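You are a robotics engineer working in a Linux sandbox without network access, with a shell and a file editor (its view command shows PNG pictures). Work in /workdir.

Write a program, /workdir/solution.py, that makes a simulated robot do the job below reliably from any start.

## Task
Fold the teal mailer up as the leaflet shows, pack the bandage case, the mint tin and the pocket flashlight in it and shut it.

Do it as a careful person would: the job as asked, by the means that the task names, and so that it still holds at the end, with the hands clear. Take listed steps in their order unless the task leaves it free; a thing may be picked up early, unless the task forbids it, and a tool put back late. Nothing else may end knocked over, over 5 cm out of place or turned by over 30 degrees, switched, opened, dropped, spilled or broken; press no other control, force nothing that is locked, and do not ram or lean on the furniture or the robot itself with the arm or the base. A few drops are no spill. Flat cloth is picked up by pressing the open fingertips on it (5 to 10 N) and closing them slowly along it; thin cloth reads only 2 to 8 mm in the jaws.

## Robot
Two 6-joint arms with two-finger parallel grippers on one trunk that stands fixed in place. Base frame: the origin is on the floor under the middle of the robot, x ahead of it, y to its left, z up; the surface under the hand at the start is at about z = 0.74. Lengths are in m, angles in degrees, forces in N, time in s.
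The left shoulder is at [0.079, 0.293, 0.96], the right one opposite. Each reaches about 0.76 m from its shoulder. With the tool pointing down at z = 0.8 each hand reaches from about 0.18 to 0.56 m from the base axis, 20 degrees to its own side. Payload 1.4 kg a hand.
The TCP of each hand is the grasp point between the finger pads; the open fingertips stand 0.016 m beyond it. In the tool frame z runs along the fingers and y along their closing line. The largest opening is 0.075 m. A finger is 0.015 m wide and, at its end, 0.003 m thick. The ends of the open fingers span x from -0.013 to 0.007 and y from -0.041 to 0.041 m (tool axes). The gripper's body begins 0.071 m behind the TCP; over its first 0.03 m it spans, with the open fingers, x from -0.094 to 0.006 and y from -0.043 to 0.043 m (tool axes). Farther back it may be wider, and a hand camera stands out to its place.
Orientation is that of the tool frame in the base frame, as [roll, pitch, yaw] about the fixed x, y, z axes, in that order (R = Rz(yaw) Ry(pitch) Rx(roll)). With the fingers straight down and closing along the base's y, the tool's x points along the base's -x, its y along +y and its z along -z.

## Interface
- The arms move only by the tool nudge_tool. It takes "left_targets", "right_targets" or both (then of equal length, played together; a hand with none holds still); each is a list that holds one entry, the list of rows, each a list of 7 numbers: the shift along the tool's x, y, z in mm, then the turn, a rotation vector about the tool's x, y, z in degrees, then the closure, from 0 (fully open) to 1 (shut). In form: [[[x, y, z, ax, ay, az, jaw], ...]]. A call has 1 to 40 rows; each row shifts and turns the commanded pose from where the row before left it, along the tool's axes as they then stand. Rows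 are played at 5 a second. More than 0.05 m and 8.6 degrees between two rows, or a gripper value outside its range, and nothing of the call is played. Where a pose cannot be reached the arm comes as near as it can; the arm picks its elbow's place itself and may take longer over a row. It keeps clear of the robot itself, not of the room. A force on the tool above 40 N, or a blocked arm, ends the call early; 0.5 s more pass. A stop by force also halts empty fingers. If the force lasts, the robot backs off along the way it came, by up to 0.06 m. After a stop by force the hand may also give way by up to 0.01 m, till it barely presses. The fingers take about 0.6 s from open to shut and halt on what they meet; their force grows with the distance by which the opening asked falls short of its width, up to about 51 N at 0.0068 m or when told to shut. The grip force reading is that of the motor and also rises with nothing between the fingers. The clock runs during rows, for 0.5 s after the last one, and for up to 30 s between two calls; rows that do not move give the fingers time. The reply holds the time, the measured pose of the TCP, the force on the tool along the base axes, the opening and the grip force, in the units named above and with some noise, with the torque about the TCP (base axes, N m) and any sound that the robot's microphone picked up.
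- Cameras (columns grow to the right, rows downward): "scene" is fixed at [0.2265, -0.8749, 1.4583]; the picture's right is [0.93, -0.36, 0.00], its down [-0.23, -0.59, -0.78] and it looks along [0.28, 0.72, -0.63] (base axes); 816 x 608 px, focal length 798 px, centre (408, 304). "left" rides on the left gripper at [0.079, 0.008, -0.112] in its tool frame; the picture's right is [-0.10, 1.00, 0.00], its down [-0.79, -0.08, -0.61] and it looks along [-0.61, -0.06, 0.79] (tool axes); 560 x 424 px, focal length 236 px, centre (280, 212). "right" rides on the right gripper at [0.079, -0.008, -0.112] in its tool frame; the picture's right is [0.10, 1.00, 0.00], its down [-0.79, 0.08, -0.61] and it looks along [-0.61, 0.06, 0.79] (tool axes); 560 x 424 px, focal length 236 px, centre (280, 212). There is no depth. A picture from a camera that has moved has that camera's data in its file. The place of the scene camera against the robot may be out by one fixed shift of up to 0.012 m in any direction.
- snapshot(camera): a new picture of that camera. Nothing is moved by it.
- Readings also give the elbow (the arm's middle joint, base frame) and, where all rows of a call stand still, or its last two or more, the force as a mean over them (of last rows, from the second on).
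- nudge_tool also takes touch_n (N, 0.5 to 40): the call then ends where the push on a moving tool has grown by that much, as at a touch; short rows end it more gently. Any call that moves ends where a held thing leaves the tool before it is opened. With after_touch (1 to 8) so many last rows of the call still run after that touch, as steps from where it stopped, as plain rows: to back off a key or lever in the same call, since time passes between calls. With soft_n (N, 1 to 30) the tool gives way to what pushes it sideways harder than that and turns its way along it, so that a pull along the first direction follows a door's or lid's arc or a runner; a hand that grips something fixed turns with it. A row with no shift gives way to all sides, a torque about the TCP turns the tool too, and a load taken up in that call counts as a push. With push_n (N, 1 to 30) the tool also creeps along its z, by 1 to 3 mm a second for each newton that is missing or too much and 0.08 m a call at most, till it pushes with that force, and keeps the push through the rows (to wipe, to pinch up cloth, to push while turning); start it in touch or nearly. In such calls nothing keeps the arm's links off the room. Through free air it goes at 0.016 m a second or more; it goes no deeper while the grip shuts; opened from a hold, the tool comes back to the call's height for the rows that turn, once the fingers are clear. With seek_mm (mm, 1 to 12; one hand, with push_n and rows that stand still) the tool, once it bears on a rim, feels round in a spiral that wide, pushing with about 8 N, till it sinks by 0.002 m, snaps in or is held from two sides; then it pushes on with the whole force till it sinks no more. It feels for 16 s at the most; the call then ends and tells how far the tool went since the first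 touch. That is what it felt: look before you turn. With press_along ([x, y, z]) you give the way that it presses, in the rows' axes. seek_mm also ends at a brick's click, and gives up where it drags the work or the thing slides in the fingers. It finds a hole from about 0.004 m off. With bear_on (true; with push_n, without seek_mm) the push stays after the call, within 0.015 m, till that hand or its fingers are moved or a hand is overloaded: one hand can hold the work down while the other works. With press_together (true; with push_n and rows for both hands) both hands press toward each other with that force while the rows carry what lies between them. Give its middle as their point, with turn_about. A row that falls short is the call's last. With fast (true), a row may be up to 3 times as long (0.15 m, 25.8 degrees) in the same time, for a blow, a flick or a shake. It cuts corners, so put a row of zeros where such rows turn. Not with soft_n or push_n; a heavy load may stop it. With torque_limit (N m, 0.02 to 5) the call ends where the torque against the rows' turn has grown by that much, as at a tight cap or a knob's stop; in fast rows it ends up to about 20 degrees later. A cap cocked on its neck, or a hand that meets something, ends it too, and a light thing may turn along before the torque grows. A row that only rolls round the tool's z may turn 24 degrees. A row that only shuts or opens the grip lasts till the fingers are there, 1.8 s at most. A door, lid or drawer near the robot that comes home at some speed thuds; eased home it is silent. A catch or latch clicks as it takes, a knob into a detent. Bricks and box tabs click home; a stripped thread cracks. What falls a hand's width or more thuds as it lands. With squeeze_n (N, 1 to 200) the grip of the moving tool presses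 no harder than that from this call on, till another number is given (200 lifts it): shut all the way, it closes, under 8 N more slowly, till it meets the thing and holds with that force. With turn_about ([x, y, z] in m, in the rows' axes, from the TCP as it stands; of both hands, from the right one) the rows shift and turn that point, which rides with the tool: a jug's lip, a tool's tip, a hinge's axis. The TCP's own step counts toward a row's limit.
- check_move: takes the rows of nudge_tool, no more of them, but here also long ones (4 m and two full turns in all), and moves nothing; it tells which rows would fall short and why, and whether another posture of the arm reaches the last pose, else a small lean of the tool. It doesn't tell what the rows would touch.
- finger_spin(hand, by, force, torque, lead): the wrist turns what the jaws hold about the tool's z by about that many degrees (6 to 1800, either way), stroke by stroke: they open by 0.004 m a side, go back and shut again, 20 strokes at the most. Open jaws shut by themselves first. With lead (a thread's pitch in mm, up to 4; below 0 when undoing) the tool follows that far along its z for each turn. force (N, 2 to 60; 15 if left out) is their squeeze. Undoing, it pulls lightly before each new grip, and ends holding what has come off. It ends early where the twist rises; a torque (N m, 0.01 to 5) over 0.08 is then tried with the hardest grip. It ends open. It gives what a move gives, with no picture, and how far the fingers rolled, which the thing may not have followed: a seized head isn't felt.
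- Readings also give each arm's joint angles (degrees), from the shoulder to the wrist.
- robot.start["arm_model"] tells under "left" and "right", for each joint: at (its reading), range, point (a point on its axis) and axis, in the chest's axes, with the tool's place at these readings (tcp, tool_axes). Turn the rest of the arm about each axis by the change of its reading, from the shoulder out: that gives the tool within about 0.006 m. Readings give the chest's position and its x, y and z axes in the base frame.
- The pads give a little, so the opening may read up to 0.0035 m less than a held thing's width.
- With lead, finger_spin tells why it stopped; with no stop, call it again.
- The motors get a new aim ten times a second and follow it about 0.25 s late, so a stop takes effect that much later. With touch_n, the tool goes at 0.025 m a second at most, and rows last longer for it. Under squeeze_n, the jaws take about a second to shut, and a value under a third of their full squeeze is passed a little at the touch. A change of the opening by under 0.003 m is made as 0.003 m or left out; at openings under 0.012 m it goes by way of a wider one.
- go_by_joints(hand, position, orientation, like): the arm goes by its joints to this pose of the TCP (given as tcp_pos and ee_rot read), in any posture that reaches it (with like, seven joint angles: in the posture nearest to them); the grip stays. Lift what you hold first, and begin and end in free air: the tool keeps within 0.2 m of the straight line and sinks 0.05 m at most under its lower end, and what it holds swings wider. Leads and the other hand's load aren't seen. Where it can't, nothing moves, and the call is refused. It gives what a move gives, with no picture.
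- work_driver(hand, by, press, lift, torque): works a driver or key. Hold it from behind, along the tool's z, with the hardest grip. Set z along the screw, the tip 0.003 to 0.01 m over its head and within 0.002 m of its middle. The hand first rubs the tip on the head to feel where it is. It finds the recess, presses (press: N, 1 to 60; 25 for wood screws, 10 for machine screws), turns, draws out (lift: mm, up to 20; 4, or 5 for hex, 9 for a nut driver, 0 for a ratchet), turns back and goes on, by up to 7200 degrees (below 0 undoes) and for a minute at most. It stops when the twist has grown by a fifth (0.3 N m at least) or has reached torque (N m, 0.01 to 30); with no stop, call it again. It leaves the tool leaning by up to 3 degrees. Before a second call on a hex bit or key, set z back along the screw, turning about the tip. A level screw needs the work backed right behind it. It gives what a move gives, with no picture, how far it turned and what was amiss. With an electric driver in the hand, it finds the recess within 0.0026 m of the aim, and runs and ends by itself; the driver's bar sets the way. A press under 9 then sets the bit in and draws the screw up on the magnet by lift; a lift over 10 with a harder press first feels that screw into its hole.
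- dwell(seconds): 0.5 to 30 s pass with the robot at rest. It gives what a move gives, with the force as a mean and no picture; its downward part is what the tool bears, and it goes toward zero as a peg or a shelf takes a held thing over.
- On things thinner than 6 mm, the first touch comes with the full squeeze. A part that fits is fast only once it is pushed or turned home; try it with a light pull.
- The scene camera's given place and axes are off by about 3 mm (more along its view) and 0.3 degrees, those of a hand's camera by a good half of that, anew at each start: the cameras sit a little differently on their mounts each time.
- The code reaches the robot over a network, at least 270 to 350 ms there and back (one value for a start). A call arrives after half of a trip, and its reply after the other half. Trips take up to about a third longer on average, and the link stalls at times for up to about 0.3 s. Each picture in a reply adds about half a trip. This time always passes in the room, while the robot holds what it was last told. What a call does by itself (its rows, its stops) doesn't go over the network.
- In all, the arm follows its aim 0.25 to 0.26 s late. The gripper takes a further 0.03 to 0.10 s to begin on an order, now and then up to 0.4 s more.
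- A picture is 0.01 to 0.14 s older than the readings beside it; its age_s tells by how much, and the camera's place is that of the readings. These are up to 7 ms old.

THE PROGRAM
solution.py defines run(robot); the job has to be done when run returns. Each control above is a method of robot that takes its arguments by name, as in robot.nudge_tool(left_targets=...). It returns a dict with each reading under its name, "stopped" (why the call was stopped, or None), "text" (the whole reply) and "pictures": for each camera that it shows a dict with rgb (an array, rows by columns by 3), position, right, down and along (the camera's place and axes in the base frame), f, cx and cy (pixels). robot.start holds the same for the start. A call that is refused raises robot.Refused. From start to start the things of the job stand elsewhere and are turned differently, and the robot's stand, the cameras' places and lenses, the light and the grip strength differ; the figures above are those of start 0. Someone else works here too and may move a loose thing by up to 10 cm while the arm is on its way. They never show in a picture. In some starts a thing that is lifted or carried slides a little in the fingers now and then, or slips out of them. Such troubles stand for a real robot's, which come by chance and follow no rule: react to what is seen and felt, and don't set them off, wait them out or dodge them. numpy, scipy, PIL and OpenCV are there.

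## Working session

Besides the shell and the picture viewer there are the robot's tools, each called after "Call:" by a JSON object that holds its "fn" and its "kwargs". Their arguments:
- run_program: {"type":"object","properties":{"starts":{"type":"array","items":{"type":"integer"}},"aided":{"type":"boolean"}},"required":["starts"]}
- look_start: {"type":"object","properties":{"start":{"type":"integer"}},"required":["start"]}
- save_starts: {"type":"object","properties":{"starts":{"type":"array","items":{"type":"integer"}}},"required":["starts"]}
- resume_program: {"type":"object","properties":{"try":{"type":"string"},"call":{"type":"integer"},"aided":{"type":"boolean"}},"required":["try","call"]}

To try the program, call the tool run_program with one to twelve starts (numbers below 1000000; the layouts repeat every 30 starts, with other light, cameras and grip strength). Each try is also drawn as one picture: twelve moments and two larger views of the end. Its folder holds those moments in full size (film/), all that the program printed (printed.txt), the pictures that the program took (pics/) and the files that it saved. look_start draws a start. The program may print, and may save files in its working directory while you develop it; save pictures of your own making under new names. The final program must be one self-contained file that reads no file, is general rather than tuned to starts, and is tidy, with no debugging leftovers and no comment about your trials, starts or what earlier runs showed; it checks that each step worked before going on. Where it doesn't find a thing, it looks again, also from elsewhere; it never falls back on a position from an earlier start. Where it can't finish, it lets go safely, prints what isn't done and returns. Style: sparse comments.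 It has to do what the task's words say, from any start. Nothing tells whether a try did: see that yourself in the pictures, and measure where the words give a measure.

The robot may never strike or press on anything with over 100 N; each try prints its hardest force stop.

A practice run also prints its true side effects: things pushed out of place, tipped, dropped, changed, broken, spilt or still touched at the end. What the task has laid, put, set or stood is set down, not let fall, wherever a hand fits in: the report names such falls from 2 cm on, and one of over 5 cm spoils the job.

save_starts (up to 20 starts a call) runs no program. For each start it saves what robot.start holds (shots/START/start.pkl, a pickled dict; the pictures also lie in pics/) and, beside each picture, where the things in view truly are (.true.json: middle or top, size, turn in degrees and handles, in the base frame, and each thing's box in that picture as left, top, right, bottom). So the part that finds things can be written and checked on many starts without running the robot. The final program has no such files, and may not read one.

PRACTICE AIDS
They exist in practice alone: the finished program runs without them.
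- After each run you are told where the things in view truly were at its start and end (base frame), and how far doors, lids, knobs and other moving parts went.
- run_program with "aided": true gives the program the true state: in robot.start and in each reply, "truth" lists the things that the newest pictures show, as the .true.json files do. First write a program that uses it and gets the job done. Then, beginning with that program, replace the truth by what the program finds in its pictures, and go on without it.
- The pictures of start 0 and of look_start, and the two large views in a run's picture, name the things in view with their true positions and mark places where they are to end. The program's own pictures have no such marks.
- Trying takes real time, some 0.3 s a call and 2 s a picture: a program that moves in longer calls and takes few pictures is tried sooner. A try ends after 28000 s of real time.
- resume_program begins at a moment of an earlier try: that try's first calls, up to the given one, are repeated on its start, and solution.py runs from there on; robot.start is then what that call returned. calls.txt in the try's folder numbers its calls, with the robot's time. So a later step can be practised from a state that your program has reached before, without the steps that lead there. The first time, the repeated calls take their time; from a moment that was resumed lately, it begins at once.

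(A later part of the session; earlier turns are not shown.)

Call:
{"fn": "run_program", "kwargs": {"starts": [60,64,66,70,85,106], "aided": true}}

```text
start 60: the program ran to its end; ended at 927 s after 497 calls; force stops 0; side effects: none; picture: runs/108_start60/film.png
truly, at the start (base frame, m): teal mailer middle [0.404, -0.029, 0.741], turned -96.0 degrees; bandage case middle [0.353, 0.295, 0.748], turned 60.0 degrees; teal mailer inside top [0.408, -0.029, 0.743], turned -96.0 degrees; mint tin middle [0.558, 0.266, 0.748], turned 144.0 degrees; pocket flashlight middle [0.424, -0.342, 0.748], turned -22.0 degrees; teal mailer left front ear middle [0.323, 0.108, 0.741], turned to -0.0 degrees (shut 90.0, open 0.0); teal mailer left inner wall middle [0.428, 0.186, 0.741], turned to 0.0 degrees (shut 90.0, open 0.0); teal mailer left wall top middle [0.424, 0.148, 0.741], turned to 0.0 degrees (shut 90.0, open 0.0); teal mailer left outer wall middle [0.42, 0.109, 0.741], turned to 0.0 degrees (shut 90.0, open 0.0); teal mailer right front ear middle [0.295, -0.145, 0.741], turned to -0.0 degrees (shut 90.0, open 0.0); teal mailer front wall middle [0.308, -0.018, 0.741], turned to 0.0 degrees (shut 90.0, open 0.0); teal mailer right outer wall middle [0.389, -0.167, 0.741], turned to 0.0 degrees (shut 90.0, open 0.0); teal mailer right wall top middle [0.385, -0.206, 0.741], turned to 0.0 degrees (shut 90.0, open 0.0); teal mailer right inner wall middle [0.38, -0.244, 0.741], turned to 0.0 degrees (shut 90.0, open 0.0); teal mailer left back ear middle [0.513, 0.087, 0.741], turned to 0.0 degrees (shut 90.0, open 0.0); teal mailer right back ear middle [0.485, -0.166, 0.741], turned to 0.0 degrees (shut 90.0, open 0.0)
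truly, at the end (base frame, m): teal mailer right wall top middle [0.391, -0.091, 0.813], turned to 89.0 degrees (shut 90.0, open 0.0); teal mailer left wall top middle [0.423, 0.107, 0.813], turned to 87.4 degrees (shut 90.0, open 0.0); teal mailer right outer wall middle [0.39, -0.094, 0.777], turned to 89.6 degrees (shut 90.0, open 0.0); teal mailer right lid wing middle [0.393, -0.083, 0.784], turned to 90.7 degrees (shut 90.0, open 0.0); teal mailer right inner wall middle [0.391, -0.087, 0.778], turned to 90.5 degrees (shut 90.0, open 0.0); teal mailer left outer wall middle [0.424, 0.11, 0.777], turned to 89.6 degrees (shut 90.0, open 0.0); teal mailer left lid wing middle [0.423, 0.098, 0.784], turned to 90.5 degrees (shut 90.0, open 0.0); teal mailer left inner wall middle [0.422, 0.103, 0.778], turned to 92.0 degrees (shut 90.0, open 0.0); teal mailer front wall middle [0.346, 0.018, 0.777], turned to 89.3 degrees (shut 90.0, open 0.0); teal mailer tuck flap middle [0.349, 0.017, 0.776], turned to 88.5 degrees (shut 90.0, open 0.0); teal mailer lid middle [0.407, 0.008, 0.81], turned to 91.2 degrees (shut 90.0, open 0.0)
truly, parts that move: teal mailer left front ear turns from 90 (shut) to 0 (open) degrees: -0 at the start, -78.9 to 167.4 on the way, 89.6 at the end; teal mailer left inner wall turns from 90 (shut) to 0 (open) degrees: 0 at the start, 0 to 138.4 on the way, 92 at the end; teal mailer left wall top turns from 90 (shut) to 0 (open) degrees: 0 at the start, -0.6 to 90 on the way, 87.4 at the end; teal mailer left outer wall turns from 90 (shut) to 0 (open) degrees: 0 at the start, 0 to 90.4 on the way, 89.6 at the end; teal mailer right front ear turns from 90 (shut) to 0 (open) degrees: -0 at the start, -78.9 to 166.9 on the way, 89.6 at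 the end; teal mailer front wall turns from 90 (shut) to 0 (open) degrees: 0 at the start, 0 to 161.7 on the way, 89.3 at the end; teal mailer right outer wall turns from 90 (shut) to 0 (open) degrees: 0 at the start, -0.1 to 90.4 on the way, 89.6 at the end; teal mailer right wall top turns from 90 (shut) to 0 (open) degrees: 0 at the start, -0.6 to 91.2 on the way, 89 at the end

start 64: the program ran to its end; ended at 796 s after 426 calls; force stops 1, the hardest at 40 N; side effects: welcome box right side is still touched; welcome box right inner is still touched; welcome box right roll is still touched; picture: runs/108_start64/film.png
truly, at the start (base frame, m): teal mailer middle [0.481, 0.141, 0.741], turned -36.0 degrees; bandage case middle [0.294, 0.435, 0.748], turned 87.0 degrees; teal mailer inside top [0.484, 0.145, 0.743], turned -36.0 degrees; mint tin middle [0.379, 0.452, 0.748], turned 98.0 degrees; pocket flashlight middle [0.297, -0.439, 0.748], turned 20.0 degrees; teal mailer left inner wall middle [0.307, 0.268, 0.741], turned to 0.0 degrees (shut 90.0, open 0.0); teal mailer left wall top middle [0.338, 0.246, 0.741], turned to 0.0 degrees (shut 90.0, open 0.0); teal mailer left back ear middle [0.434, 0.294, 0.741], turned to 0.0 degrees (shut 90.0, open 0.0); teal mailer left outer wall middle [0.369, 0.223, 0.741], turned to 0.0 degrees (shut 90.0, open 0.0); teal mailer left lid wing middle [0.499, 0.367, 0.741], turned to 0.0 degrees (shut 90.0, open 0.0); teal mailer left front ear middle [0.322, 0.139, 0.741], turned to -0.0 degrees (shut 90.0, open 0.0); teal mailer front wall middle [0.425, 0.063, 0.741], turned to 0.0 degrees (shut 90.0, open 0.0); teal mailer back wall middle [0.539, 0.22, 0.741], turned to -0.0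 degrees (shut 90.0, open 0.0); teal mailer lid middle [0.595, 0.297, 0.741], turned to -0.0 degrees (shut 90.0, open 0.0); teal mailer right front ear middle [0.528, -0.011, 0.741], turned to -0.0 degrees (shut 90.0, open 0.0); teal mailer tuck flap middle [0.649, 0.371, 0.741], turned to -0.0 degrees (shut 90.0, open 0.0)
truly, at the end (base frame, m): teal mailer middle [0.396, 0.025, 0.742], turned -90.0 degrees; bandage case middle [0.46, 0.546, 0.748], turned 32.0 degrees; teal mailer inside top [0.4, 0.025, 0.743], turned -90.0 degrees; mint tin middle [0.379, 0.452, 0.748], turned 98.0 degrees; pocket flashlight middle [0.353, -0.444, 0.748], turned -27.0 degrees; teal mailer right outer wall middle [0.397, -0.079, 0.777], turned to 89.9 degrees (shut 90.0, open 0.0); teal mailer right inner wall middle [0.397, -0.072, 0.777], turned to 90.0 degrees (shut 90.0, open 0.0); teal mailer right wall top middle [0.397, -0.075, 0.812], turned to 90.4 degrees (shut 90.0, open 0.0); teal mailer right front ear middle [0.362, -0.076, 0.777], turned to 89.6 degrees (shut 90.0, open 0.0); teal mailer back wall middle [0.458, 0.025, 0.777], turned to 90.3 degrees (shut 90.0, open 0.0); teal mailer right lid wing middle [0.459, -0.094, 0.873], turned to 0.0 degrees (shut 90.0, open 0.0); teal mailer front wall middle [0.334, 0.024, 0.777], turned to 88.2 degrees (shut 90.0, open 0.0); teal mailer lid middle [0.458, 0.025, 0.872], turned to -0.9 degrees (shut 90.0, open 0.0); teal mailer left inner wall middle [0.396, 0.193, 0.794], turned to 91.7 degrees (shut 90.0, open 0.0); teal mailer left lid wing middle [0.458, 0.143, 0.873], turned to -1.3 degrees (shut 90.0, open 0.0); teal mailer left front ear middle [0.361, 0.124, 0.777], turned to 90.1 degrees (shut 90.0, open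 0.0)
truly, parts that move: teal mailer left inner wall turns from 90 (shut) to 0 (open) degrees: 0 at the start, 0 to 154.8 on the way, 91.7 at the end; teal mailer left wall top turns from 90 (shut) to 0 (open) degrees: 0 at the start, -0.6 to 13.8 on the way, 1.4 at the end; teal mailer left back ear turns from 90 (shut) to 0 (open) degrees: 0 at the start, 0 to 172 on the way, 90.1 at the end; teal mailer left outer wall turns from 90 (shut) to 0 (open) degrees: 0 at the start, -0.1 to 90.6 on the way, 14.3 at the end; teal mailer left lid wing turns from 90 (shut) to 0 (open) degrees: 0 at the start, -3.7 to 0.2 on the way, -1.3 at the end; teal mailer left front ear turns from 90 (shut) to 0 (open) degrees: -0 at the start, -32.6 to 164 on the way, 90.1 at the end; teal mailer front wall turns from 90 (shut) to 0 (open) degrees: 0 at the start, 0 to 148.1 on the way, 88.2 at the end; teal mailer back wall turns from 90 (shut) to 0 (open) degrees: -0 at the start, -0 to 91.1 on the way, 90.3 at the end

start 66: the program ran to its end; ended at 910 s after 461 calls; force stops 0; side effects: none; picture: runs/108_start66/film.png
truly, at the start (base frame, m): teal mailer middle [0.418, -0.1, 0.741], turned -102.0 degrees; bandage case middle [0.536, 0.272, 0.748], turned 95.0 degrees; teal mailer inside top [0.422, -0.101, 0.743], turned -102.0 degrees; mint tin middle [0.644, 0.124, 0.748], turned 175.0 degrees; pocket flashlight middle [0.492, -0.415, 0.748], turned 37.0 degrees; teal mailer right front ear middle [0.297, -0.205, 0.741], turned to -0.0 degrees (shut 90.0, open 0.0); teal mailer front wall middle [0.323, -0.08, 0.741], turned to 0.0 degrees (shut 90.0, open 0.0); teal mailer right outer wall middle [0.388, -0.236, 0.741], turned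 to 0.0 degrees (shut 90.0, open 0.0); teal mailer right wall top middle [0.38, -0.274, 0.741], turned to 0.0 degrees (shut 90.0, open 0.0); teal mailer right inner wall middle [0.372, -0.312, 0.741], turned to 0.0 degrees (shut 90.0, open 0.0); teal mailer left front ear middle [0.351, 0.045, 0.741], turned to -0.0 degrees (shut 90.0, open 0.0); teal mailer right back ear middle [0.484, -0.246, 0.741], turned to 0.0 degrees (shut 90.0, open 0.0); teal mailer back wall middle [0.513, -0.121, 0.741], turned to -0.0 degrees (shut 90.0, open 0.0); teal mailer left outer wall middle [0.447, 0.035, 0.741], turned to 0.0 degrees (shut 90.0, open 0.0); teal mailer left wall top middle [0.456, 0.073, 0.741], turned to 0.0 degrees (shut 90.0, open 0.0); teal mailer left back ear middle [0.538, 0.004, 0.741], turned to 0.0 degrees (shut 90.0, open 0.0)
truly, at the end (base frame, m): teal mailer right wall top middle [0.401, -0.086, 0.813], turned to 88.7 degrees (shut 90.0, open 0.0); teal mailer left wall top middle [0.443, 0.11, 0.813], turned to 88.8 degrees (shut 90.0, open 0.0); teal mailer right outer wall middle [0.4, -0.089, 0.777], turned to 89.6 degrees (shut 90.0, open 0.0); teal mailer right lid wing middle [0.404, -0.077, 0.784], turned to 90.9 degrees (shut 90.0, open 0.0); teal mailer right inner wall middle [0.401, -0.082, 0.778], turned to 90.7 degrees (shut 90.0, open 0.0); teal mailer left outer wall middle [0.444, 0.114, 0.777], turned to 89.6 degrees (shut 90.0, open 0.0); teal mailer left lid wing middle [0.443, 0.102, 0.784], turned to 91.1 degrees (shut 90.0, open 0.0); teal mailer left inner wall middle [0.442, 0.107, 0.778], turned to 90.6 degrees (shut 90.0, open 0.0); teal mailer front wall middle [0.362, 0.026, 0.777], turned to 89.3 degrees (shut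 90.0, open 0.0); teal mailer tuck flap middle [0.364, 0.025, 0.776], turned to 88.5 degrees (shut 90.0, open 0.0); teal mailer lid middle [0.422, 0.012, 0.81], turned to 91.2 degrees (shut 90.0, open 0.0)
truly, parts that move: teal mailer right front ear turns from 90 (shut) to 0 (open) degrees: -0 at the start, -78.9 to 163.3 on the way, 89.6 at the end; teal mailer front wall turns from 90 (shut) to 0 (open) degrees: 0 at the start, 0 to 161.6 on the way, 89.3 at the end; teal mailer right outer wall turns from 90 (shut) to 0 (open) degrees: 0 at the start, 0 to 90.4 on the way, 89.6 at the end; teal mailer right wall top turns from 90 (shut) to 0 (open) degrees: 0 at the start, -0.6 to 90.9 on the way, 88.7 at the end; teal mailer right inner wall turns from 90 (shut) to 0 (open) degrees: 0 at the start, 0 to 138.5 on the way, 90.7 at the end; teal mailer left front ear turns from 90 (shut) to 0 (open) degrees: -0 at the start, -78.9 to 166.8 on the way, 89.6 at the end; teal mailer right back ear turns from 90 (shut) to 0 (open) degrees: 0 at the start, 0 to 172 on the way, 89.6 at the end; teal mailer back wall turns from 90 (shut) to 0 (open) degrees: -0 at the start, -0.1 to 92.2 on the way, 91 at the end

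start 70: the program ran to its end; ended at 391 s after 203 calls; force stops 0; side effects: none; picture: runs/108_start70/film.png
truly, at the start (base frame, m): teal mailer middle [0.427, 0.116, 0.741], turned -111.0 degrees; bandage case middle [0.37, 0.473, 0.748], turned -119.0 degrees; teal mailer inside top [0.431, 0.115, 0.743], turned -111.0 degrees; mint tin middle [0.718, 0.216, 0.748], turned 22.0 degrees; pocket flashlight middle [0.33, -0.221, 0.748], turned -108.0 degrees; teal mailer right front ear middle [0.292, 0.031, 0.741], turned to -0.0 degrees (shut 90.0, open 0.0); teal mailer right wall top middle [0.363, -0.05, 0.741], turned to 0.0 degrees (shut 90.0, open 0.0); teal mailer right inner wall middle [0.35, -0.085, 0.741], turned to 0.0 degrees (shut 90.0, open 0.0); teal mailer right outer wall middle [0.377, -0.013, 0.741], turned to 0.0 degrees (shut 90.0, open 0.0); teal mailer left front ear middle [0.384, 0.27, 0.741], turned to -0.0 degrees (shut 90.0, open 0.0); teal mailer front wall middle [0.337, 0.151, 0.741], turned to 0.0 degrees (shut 90.0, open 0.0); teal mailer left outer wall middle [0.477, 0.246, 0.741], turned to 0.0 degrees (shut 90.0, open 0.0); teal mailer right back ear middle [0.471, -0.037, 0.741], turned to 0.0 degrees (shut 90.0, open 0.0); teal mailer left wall top middle [0.491, 0.282, 0.741], turned to 0.0 degrees (shut 90.0, open 0.0); teal mailer left inner wall middle [0.505, 0.318, 0.741], turned to 0.0 degrees (shut 90.0, open 0.0); teal mailer back wall middle [0.518, 0.081, 0.741], turned to -0.0 degrees (shut 90.0, open 0.0)
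truly, at the end (base frame, m): teal mailer middle [0.427, 0.116, 0.741], turned -111.0 degrees; bandage case middle [0.37, 0.473, 0.748], turned -119.0 degrees; teal mailer inside top [0.431, 0.115, 0.743], turned -111.0 degrees; mint tin middle [0.718, 0.216, 0.748], turned 22.0 degrees; pocket flashlight middle [0.444, -0.331, 0.748], turned 175.0 degrees; teal mailer right inner wall middle [0.35, -0.085, 0.741], turned to 0.0 degrees (shut 90.0, open 0.0); teal mailer right wall top middle [0.363, -0.05, 0.741], turned to 0.0 degrees (shut 90.0, open 0.0); teal mailer left front ear middle [0.384, 0.27, 0.741], turned to -0.0 degrees (shut 90.0, open 0.0); teal mailer right outer wall middle [0.377, -0.013, 0.741], turned to 0.0 degrees (shut 90.0, open 0.0); teal mailer right front ear middle [0.292, 0.031, 0.741], turned to -0.0 degrees (shut 90.0, open 0.0); teal mailer right back ear middle [0.471, -0.037, 0.741], turned to 0.0 degrees (shut 90.0, open 0.0); teal mailer left wall top middle [0.491, 0.282, 0.741], turned to 0.0 degrees (shut 90.0, open 0.0); teal mailer left outer wall middle [0.477, 0.246, 0.741], turned to 0.0 degrees (shut 90.0, open 0.0); teal mailer left inner wall middle [0.505, 0.318, 0.741], turned to 0.0 degrees (shut 90.0, open 0.0); teal mailer front wall middle [0.337, 0.151, 0.741], turned to 0.0 degrees (shut 90.0, open 0.0); teal mailer right lid wing middle [0.565, -0.064, 0.741], turned to 0.0 degrees (shut 90.0, open 0.0)
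truly, parts that move: teal mailer right front ear turns from 90 (shut) to 0 (open) degrees: -0 at the start, -0 to -0 on the way, -0 at the end; teal mailer right wall top turns from 90 (shut) to 0 (open) degrees: 0 at the start, 0 to 0 on the way, 0 at the end; teal mailer right inner wall turns from 90 (shut) to 0 (open) degrees: 0 at the start, 0 to 0 on the way, 0 at the end; teal mailer right outer wall turns from 90 (shut) to 0 (open) degrees: 0 at the start, 0 to 0 on the way, 0 at the end; teal mailer left front ear turns from 90 (shut) to 0 (open) degrees: -0 at the start, -0 to -0 on the way, -0 at the end; teal mailer front wall turns from 90 (shut) to 0 (open) degrees: 0 at the start, 0 to 0 on the way, 0 at the end; teal mailer left outer wall turns from 90 (shut) to 0 (open) degrees: 0 at the start, 0 to 0 on the way, 0 at the end; teal mailer right back ear turns from 90 (shut) to 0 (open) degrees: 0 at the start, 0 to 0 on the way, 0 at the end

start 85: the program ran to its end; ended at 1019 s after 532 calls; force stops 1, the hardest at 40 N; side effects: none; picture: runs/108_start85/film.png
truly, at the start (base frame, m): teal mailer middle [0.471, 0.13, 0.741], turned -32.0 degrees; bandage case middle [0.335, 0.376, 0.748], turned -39.0 degrees; teal mailer inside top [0.474, 0.133, 0.743], turned -32.0 degrees; mint tin middle [0.501, 0.49, 0.748], turned 14.0 degrees; pocket flashlight middle [0.341, -0.243, 0.748], turned 129.0 degrees; teal mailer left front ear middle [0.313, 0.116, 0.741], turned to -0.0 degrees (shut 90.0, open 0.0); teal mailer front wall middle [0.42, 0.048, 0.741], turned to 0.0 degrees (shut 90.0, open 0.0); teal mailer left inner wall middle [0.288, 0.244, 0.741], turned to 0.0 degrees (shut 90.0, open 0.0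); teal mailer left wall top middle [0.321, 0.224, 0.741], turned to 0.0 degrees (shut 90.0, open 0.0); teal mailer left back ear middle [0.414, 0.278, 0.741], turned to 0.0 degrees (shut 90.0, open 0.0); teal mailer left outer wall middle [0.353, 0.203, 0.741], turned to 0.0 degrees (shut 90.0, open 0.0); teal mailer left lid wing middle [0.473, 0.356, 0.741], turned to 0.0 degrees (shut 90.0, open 0.0); teal mailer right front ear middle [0.529, -0.019, 0.741], turned to -0.0 degrees (shut 90.0, open 0.0); teal mailer back wall middle [0.523, 0.212, 0.741], turned to -0.0 degrees (shut 90.0, open 0.0); teal mailer lid middle [0.573, 0.293, 0.741], turned to -0.0 degrees (shut 90.0, open 0.0); teal mailer right outer wall middle [0.589, 0.056, 0.741], turned to 0.0 degrees (shut 90.0, open 0.0)
truly, at the end (base frame, m): pocket flashlight middle [0.332, -0.357, 0.748], turned 168.0 degrees; teal mailer right wall top middle [0.406, -0.11, 0.813], turned to 89.0 degrees (shut 90.0, open 0.0); teal mailer left wall top middle [0.453, 0.085, 0.813], turned to 88.3 degrees (shut 90.0, open 0.0); teal mailer right outer wall middle [0.405, -0.113, 0.777], turned to 89.6 degrees (shut 90.0, open 0.0); teal mailer right lid wing middle [0.409, -0.103, 0.784], turned to 89.4 degrees (shut 90.0, open 0.0); teal mailer right inner wall middle [0.407, -0.106, 0.778], turned to 90.4 degrees (shut 90.0, open 0.0); teal mailer left outer wall middle [0.454, 0.088, 0.777], turned to 89.6 degrees (shut 90.0, open 0.0); teal mailer left lid wing middle [0.453, 0.077, 0.784], turned to 89.2 degrees (shut 90.0, open 0.0); teal mailer left inner wall middle [0.453, 0.081, 0.778], turned to 91.1 degrees (shut 90.0, open 0.0); teal mailer front wall middle [0.37, 0.002, 0.777], turned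 to 89.3 degrees (shut 90.0, open 0.0); teal mailer tuck flap middle [0.372, 0.001, 0.776], turned to 88.5 degrees (shut 90.0, open 0.0); teal mailer lid middle [0.43, -0.013, 0.81], turned to 91.2 degrees (shut 90.0, open 0.0); teal mailer back wall middle [0.489, -0.027, 0.777], turned to 91.0 degrees (shut 90.0, open 0.0); leaflet middle [0.7, -0.331, 0.873], turned -70.0 degrees
truly, parts that move: teal mailer left front ear turns from 90 (shut) to 0 (open) degrees: -0 at the start, -78.8 to 167.3 on the way, 89.6 at the end; teal mailer front wall turns from 90 (shut) to 0 (open) degrees: 0 at the start, -0.1 to 161.4 on the way, 89.3 at the end; teal mailer left inner wall turns from 90 (shut) to 0 (open) degrees: 0 at the start, 0 to 138.5 on the way, 91.1 at the end; teal mailer left wall top turns from 90 (shut) to 0 (open) degrees: 0 at the start, -0.5 to 89.9 on the way, 88.3 at the end; teal mailer left back ear turns from 90 (shut) to 0 (open) degrees: 0 at the start, 0 to 172 on the way, 89.6 at the end; teal mailer left outer wall turns from 90 (shut) to 0 (open) degrees: 0 at the start, 0 to 90.6 on the way, 89.6 at the end; teal mailer left lid wing turns from 90 (shut) to 0 (open) degrees: 0 at the start, -4.2 to 172 on the way, 89.2 at the end; teal mailer right front ear turns from 90 (shut) to 0 (open) degrees: -0 at the start, -78.8 to 162 on the way, 89.6 at the end

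start 106: the program ran to its end; ended at 916 s after 471 calls; force stops 0; side effects: none; picture: runs/108_start106/film.png
truly, at the start (base frame, m): teal mailer middle [0.285, 0.002, 0.741], turned -113.0 degrees; bandage case middle [0.529, 0.183, 0.748], turned -178.0 degrees; teal mailer inside top [0.289, 0.001, 0.743], turned -113.0 degrees; mint tin middle [0.514, 0.372, 0.748], turned 134.0 degrees; pocket flashlight middle [0.351, -0.283, 0.748], turned -65.0 degrees; teal mailer right back ear middle [0.323, -0.153, 0.741], turned to 0.0 degrees (shut 90.0, open 0.0); teal mailer back wall middle [0.374, -0.036, 0.741], turned to -0.0 degrees (shut 90.0, open 0.0); teal mailer right outer wall middle [0.23, -0.125, 0.741], turned to 0.0 degrees (shut 90.0, open 0.0); teal mailer right wall top middle [0.215, -0.161, 0.741], turned to 0.0 degrees (shut 90.0, open 0.0); teal mailer right lid wing middle [0.415, -0.183, 0.741], turned to 0.0 degrees (shut 90.0, open 0.0); teal mailer lid middle [0.462, -0.074, 0.741], turned to -0.0 degrees (shut 90.0, open 0.0); teal mailer right inner wall middle [0.2, -0.196, 0.741], turned to 0.0 degrees (shut 90.0, open 0.0); teal mailer left front ear middle [0.248, 0.157, 0.741], turned to -0.0 degrees (shut 90.0, open 0.0); teal mailer left wall top middle [0.356, 0.166, 0.741], turned to 0.0 degrees (shut 90.0, open 0.0); teal mailer left outer wall middle [0.34, 0.13, 0.741], turned to 0.0 degrees (shut 90.0, open 0.0); teal mailer left inner wall middle [0.371, 0.201, 0.741], turned to 0.0 degrees (shut 90.0, open 0.0)
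truly, at the end (base frame, m): teal mailer right wall top middle [0.407, -0.105, 0.813], turned to 89.0 degrees (shut 90.0, open 0.0); teal mailer left wall top middle [0.452, 0.09, 0.813], turned to 83.0 degrees (shut 90.0, open 0.0); teal mailer right outer wall middle [0.406, -0.108, 0.777], turned to 89.6 degrees (shut 90.0, open 0.0); teal mailer right lid wing middle [0.41, -0.098, 0.784], turned to 89.2 degrees (shut 90.0, open 0.0); teal mailer right inner wall middle [0.408, -0.101, 0.778], turned to 90.4 degrees (shut 90.0, open 0.0); teal mailer left outer wall middle [0.453, 0.093, 0.777], turned to 89.7 degrees (shut 90.0, open 0.0); teal mailer left lid wing middle [0.451, 0.082, 0.784], turned to 89.2 degrees (shut 90.0, open 0.0); teal mailer left inner wall middle [0.451, 0.087, 0.778], turned to 96.4 degrees (shut 90.0, open 0.0); teal mailer front wall middle [0.369, 0.007, 0.777], turned to 89.3 degrees (shut 90.0, open 0.0); teal mailer tuck flap middle [0.372, 0.006, 0.776], turned to 88.5 degrees (shut 90.0, open 0.0); teal mailer lid middle [0.43, -0.007, 0.81], turned to 91.2 degrees (shut 90.0, open 0.0); teal mailer back wall middle [0.489, -0.021, 0.777], turned to 91.0 degrees (shut 90.0, open 0.0); leaflet middle [0.594, -0.408, 0.873], turned -85.0 degrees
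truly, parts that move: teal mailer right back ear turns from 90 (shut) to 0 (open) degrees: 0 at the start, 0 to 172 on the way, 89.5 at the end; teal mailer back wall turns from 90 (shut) to 0 (open) degrees: -0 at the start, -0 to 92.2 on the way, 91 at the end; teal mailer right outer wall turns from 90 (shut) to 0 (open) degrees: 0 at the start, 0 to 90.5 on the way, 89.6 at the end; teal mailer right wall top turns from 90 (shut) to 0 (open) degrees: 0 at the start, -0.2 to 92 on the way, 89 at the end; teal mailer right lid wing turns from 90 (shut) to 0 (open) degrees: 0 at the start, 0 to 172 on the way, 89.2 at the end; teal mailer lid turns from 90 (shut) to 0 (open) degrees: -0 at the start, -2.4 to 91.2 on the way, 91.2 at the end; teal mailer right inner wall turns from 90 (shut) to 0 (open) degrees: 0 at the start, 0 to 137.8 on the way, 90.4 at the end; teal mailer left front ear turns from 90 (shut) to 0 (open) degrees: -0 at the start, -78.4 to 166.2 on the way, 89.6 at the end
```

```bash
cd /workdir; tmp/sum 6
```

```text
#### 108_start106
== fold the right front ear 109
  EXTRA 115 right hand out of reach, approached as far as the arm can row 20 (row 20: the arm would meet the other arm; short by 0.005 m and 8.0 degrees
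== close the sides 203
  STOP 276 row 3 (left hand): the held thing left the tool; the commanded p
  STOP 286 row 5 (left hand): the held thing left the tool; the commanded p
  STOP 292 row 8 (left hand): the held thing left the tool; the commanded p
  STOP 298 row 8 (left hand): the held thing left the tool; the commanded p
== shut the lid 448
  CK 471 END 915s
#### 108_start60
== close the sides 213
  STOP 268 row 8 (right hand): the held thing left the tool; the commanded 
  again: CK 330 pack the mint tin 645s
== shut the lid 474
  CK 497 END 926s
#### 108_start64
== fold the front wall 89
  STOP 111 row 1 (left hand): the force on the tool passed its limit at 40 
  TROUBLE stopped in row 1 (left hand): the force on the too | T+3,+10,+1
  again: CK 189 shift the blank 339s
== close the sides 311
  STOP 357 row 2 (right hand): the held thing left the tool; the commanded 
  STOP 364 row 3 (right hand): the held thing left the tool; the commanded 
  TROUBLE the card is stuck | T-2,+7,+2
  TROUBLE the card is stuck | T-0,+8,+2
  TROUBLE the side is not rolled in | T+3,+4,+1 BW=91 LBE=90 LFE=90 LIW=150 LOW=14 LWT=5
  CK 426 GAVE UP 795s
#### 108_start66
== shut the lid 436
  CK 461 END 908s
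#### 108_start70
== clear the place 7
  TROUBLE cannot get a good look at the mint tin | T-2,+1,+0
  TROUBLE cannot get a good look at the mint tin | T-2,+2,+0
  TROUBLE cannot get a good look at the mint tin | T-2,+3,+0
  TROUBLE cannot get a good look at the mint tin | T-2,+3,+0
  TROUBLE cannot get a good look at the mint tin | T-2,+3,+0
  CK 203 GAVE UP 389s
  could not move the mint tin aside | T-2,+4,+0
#### 108_start85
== close the sides 272
  STOP 322 row 8 (right hand): the held thing left the tool; the commanded 
  TROUBLE the card is stuck | T-7,-6,+0
== pack the pocket flashlight 427
  STOP 433 row 4 (right hand): the force on the tool passed its limit at 40
== shut the lid 512
  CK 532 END 1017s
```

```bash
cd /workdir
echo "### 85"; tmp/lg '/== pack the mint/,/== fold the left wing/!d' 108_start85 | cut -c1-140; echo "### 60"; tmp/lg '/== pack the mint/,/== pack the band/!d' 108_start60 | cut -c1-140; echo "### 70";  tmp/lg '' 108_start70 | head -42 | cut -c1-140
```

```text
### 85
== pack the mint tin 380 cpu34
CK 380 pack the mint tin 741s
  searched 0.392 0.392 (400,25,-90)
look 382 sight 39.2% (400,25,-90)  | T-2,-9,+0 BW=89
  sight mint tin (502,508,14) 0.778 T-1,-18,+0 z0
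  down {'turn': 0, 'tilt': 26, 'slant': 0} (4,0,-3) (-3,-2,8)
  picked 41.5 (3,-2,4) T-3,-16,+0 z19 tilt1
look 390 glance 0.2% (400,25,-90)  | T-2,-9,+0 LFE=90
  put (1,-2,-6) (-1,1,8) 41.4
look 399 see_inside 0.2% (400,25,-90)  | T-1,-9,+0
  inside (-53,7,14) 3030.0
look 403 achieve 0.0% (400,25,-90)  | T-1,-9,+0
== pack the bandage case 403 cpu35
CK 403 pack the bandage case 778s
  searched 0.39 0.39 (400,25,-90)
look 405 sight 39.0% (400,25,-90)  | T-1,-9,+0
  sight bandage case (338,463,28) 0.934 T+2,-18,+1 z0
  down {'turn': 0, 'tilt': 26, 'slant': 0} (3,1,-5) (-3,-3,13)
  picked 51.5 (1,-1,-1) T+3,-16,+0 z23
look 414 glance 0.3% (400,25,-90)  | T-1,-9,+0
  put (2,-2,-2) (-0,-1,7) 51.4
look 423 see_inside 0.2% (400,25,-90)  | T-1,-10,+0
  inside (10,-3,14) 4990.0
look 427 achieve 0.0% (400,25,-90)  | T-1,-10,+0
== pack the pocket flashlight 427 cpu37
CK 427 pack the pocket flashlight 817s
  searched 0.113 0.11 (403,23,-91)
look 429 sight 11.3% (400,25,-90)  | T-1,-10,+0
  sight pocket flashlight (339,-350,-12) 0.908 T-7,-7,+0 z0
STOP 433 row 4 (right hand): the force on the tool passed its limit at 40
look 438 see_inside 0.2% (400,25,-90)  | T-1,-10,+0
  inside (-36,-34,14) 262.0
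  inside (-89,-34,14) 72.0
  inside (-113,-34,14) 71.0
look 442 achieve 0.0% (400,25,-90)  | T-1,-10,+0
== fold the left wing 442 cpu38
### 60
== pack the mint tin 302 cpu27
CK 302 pack the mint tin 603s
look 307 see_inside 0.1% (412,13,-87)  | T-10,+1,+1
  inside (-225,151,14) 536.0
look 310 see_inside 0.0% (412,13,-87)  | T-10,+1,+1
  inside (-227,150,14) 439.0
look 314 hunt 0.0% (412,12,-87)  | T-10,+2,+1
  item mint tin None 0.0 
look 318 hunt 0.0% (412,12,-87)  | T-10,+2,+1
  item mint tin None 0.0 
look 322 hunt 0.0% (412,12,-87)  | T-10,+2,+1
  item mint tin (568,266,-36) 0.387 T-10,+0,+0 z0
look 326 hunt 0.0% (412,12,-87)  | T-10,+2,+1
  item mint tin (573,260,-34) 0.745 T-15,+6,-2 z0
look 330 achieve 0.0% (411,12,-87)  | T-9,+2,+1
CK 330 pack the mint tin 645s
look 332 sight 0.5% (411,12,-87)  | T-9,+2,+1
  sight mint tin (571,262,-36) 0.858 T-13,+4,+0 z0
  down {'turn': 0, 'tilt': 26, 'slant': 0} (4,-1,1) (-3,-0,7)
  picked 41.5 (4,-1,8) T-15,+3,+1 z20 tilt1
look 341 glance 0.1% (411,12,-87)  | T-9,+2,+1
  put (2,-1,-4) (-1,2,6) 41.5
look 350 see_inside 0.1% (411,12,-87)  | T-8,+2,+1
  inside (-49,-4,14) 2960.0
look 354 achieve 0.0% (411,12,-87)  | T-8,+2,+1
== pack the bandage case 354 cpu31
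### 70
== find the things 0 cpu1
blank (436,111,-112) (62,53,50)
leaflet (715,-49,-106) (93,62,13)
look 4 go 0.0% (428,119,-111)  | T-1,-3,-0
  item bandage case (371,476,62) 0.902 T-1,-3,-1 z0
  item mint tin (719,215,20) 0.8 T-1,+1,+2 z0
  item pocket flashlight (332,-217,72) 0.885 T-2,-4,+0 z0
look 7 locate_leaflet 0.2% (426,118,-111)  | T+1,-2,-0
leaflet (723,-54,-108) (92) (732,-39,-108) (87)
== choose a place to work 7 cpu6
poses 284.0 (437,30,-84) (365,0,-90)
== clear the place 7 cpu6
CK 7 move the pocket flashlight aside 10s
look 9 sight 0.3% (426,118,-111)  | T+1,-2,-0
  sight pocket flashlight (331,-221,72) 0.927 T-1,-0,+0 z0
  down {'turn': 0, 'tilt': 10, 'slant': 0} (2,2,-2) (-2,1,8)
  picked 27.4 (-2,0,0) T+3,-0,+0 z25
  spot (445,-330,-4)
  put (3,2,-3) (-2,1,7) 27.7
look 23 achieve 0.1% (426,118,-111)  | T+1,-2,-0
CK 23 move the mint tin aside 39s
  searched 0.0317 0.0317 (431,122,-112)
look 25 sight 3.2% (428,117,-111)  | T-1,-1,-0
  sight mint tin (694,195,-78) 0.32 T+24,+21,-80 z0
look 29 hunt 0.0% (427,116,-111)  | T-0,+0,+0
  item mint tin (720,211,20) 0.802 T-2,+5,+2 z0
  searched 0.034 0.034 (429,118,-112)
look 31 sight 3.4% (428,116,-111)  | T-1,+0,+0
  sight mint tin (694,193,-78) 0.319 T+24,+23,-80 z0
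look 35 hunt 0.0% (428,115,-111)  | T-1,+1,+0
  item mint tin (719,211,20) 0.801 T-1,+5,+2 z0
  searched 0.0341 0.0341 (429,117,-112)
look 37 sight 3.4% (428,115,-111)  | T-1,+1,+0
  sight mint tin (694,193,-80) 0.313 T+24,+23,-78 z0
look 41 hunt 0.0% (428,115,-111)  | T-1,+1,+0
  item mint tin (720,210,20) 0.8 T-2,+6,+2 z0
  searched 0.0387 0.0387 (430,118,-112)
look 43 sight 3.9% (429,115,-111)  | T-2,+1,+0
  sight mint tin (710,209,8) 0.315 T+8,+7,+14 z0
look 47 hunt 0.0% (429,115,-111)  | T-2,+1,+0
  item mint tin (721,209,20) 0.801 T-3,+7,+2 z0
look 53 hunt 0.0% (429,115,-111)  | T-2,+1,+0
```

```bash
cd /workdir; wc -l src/*.py
```

```text
  101 src/a_geo.py
  126 src/b_vis.py
  178 src/c_bot.py
  284 src/d_fold.py
   53 src/dbg.py
  133 src/e_items.py
  123 src/f_job.py
  998 total
```

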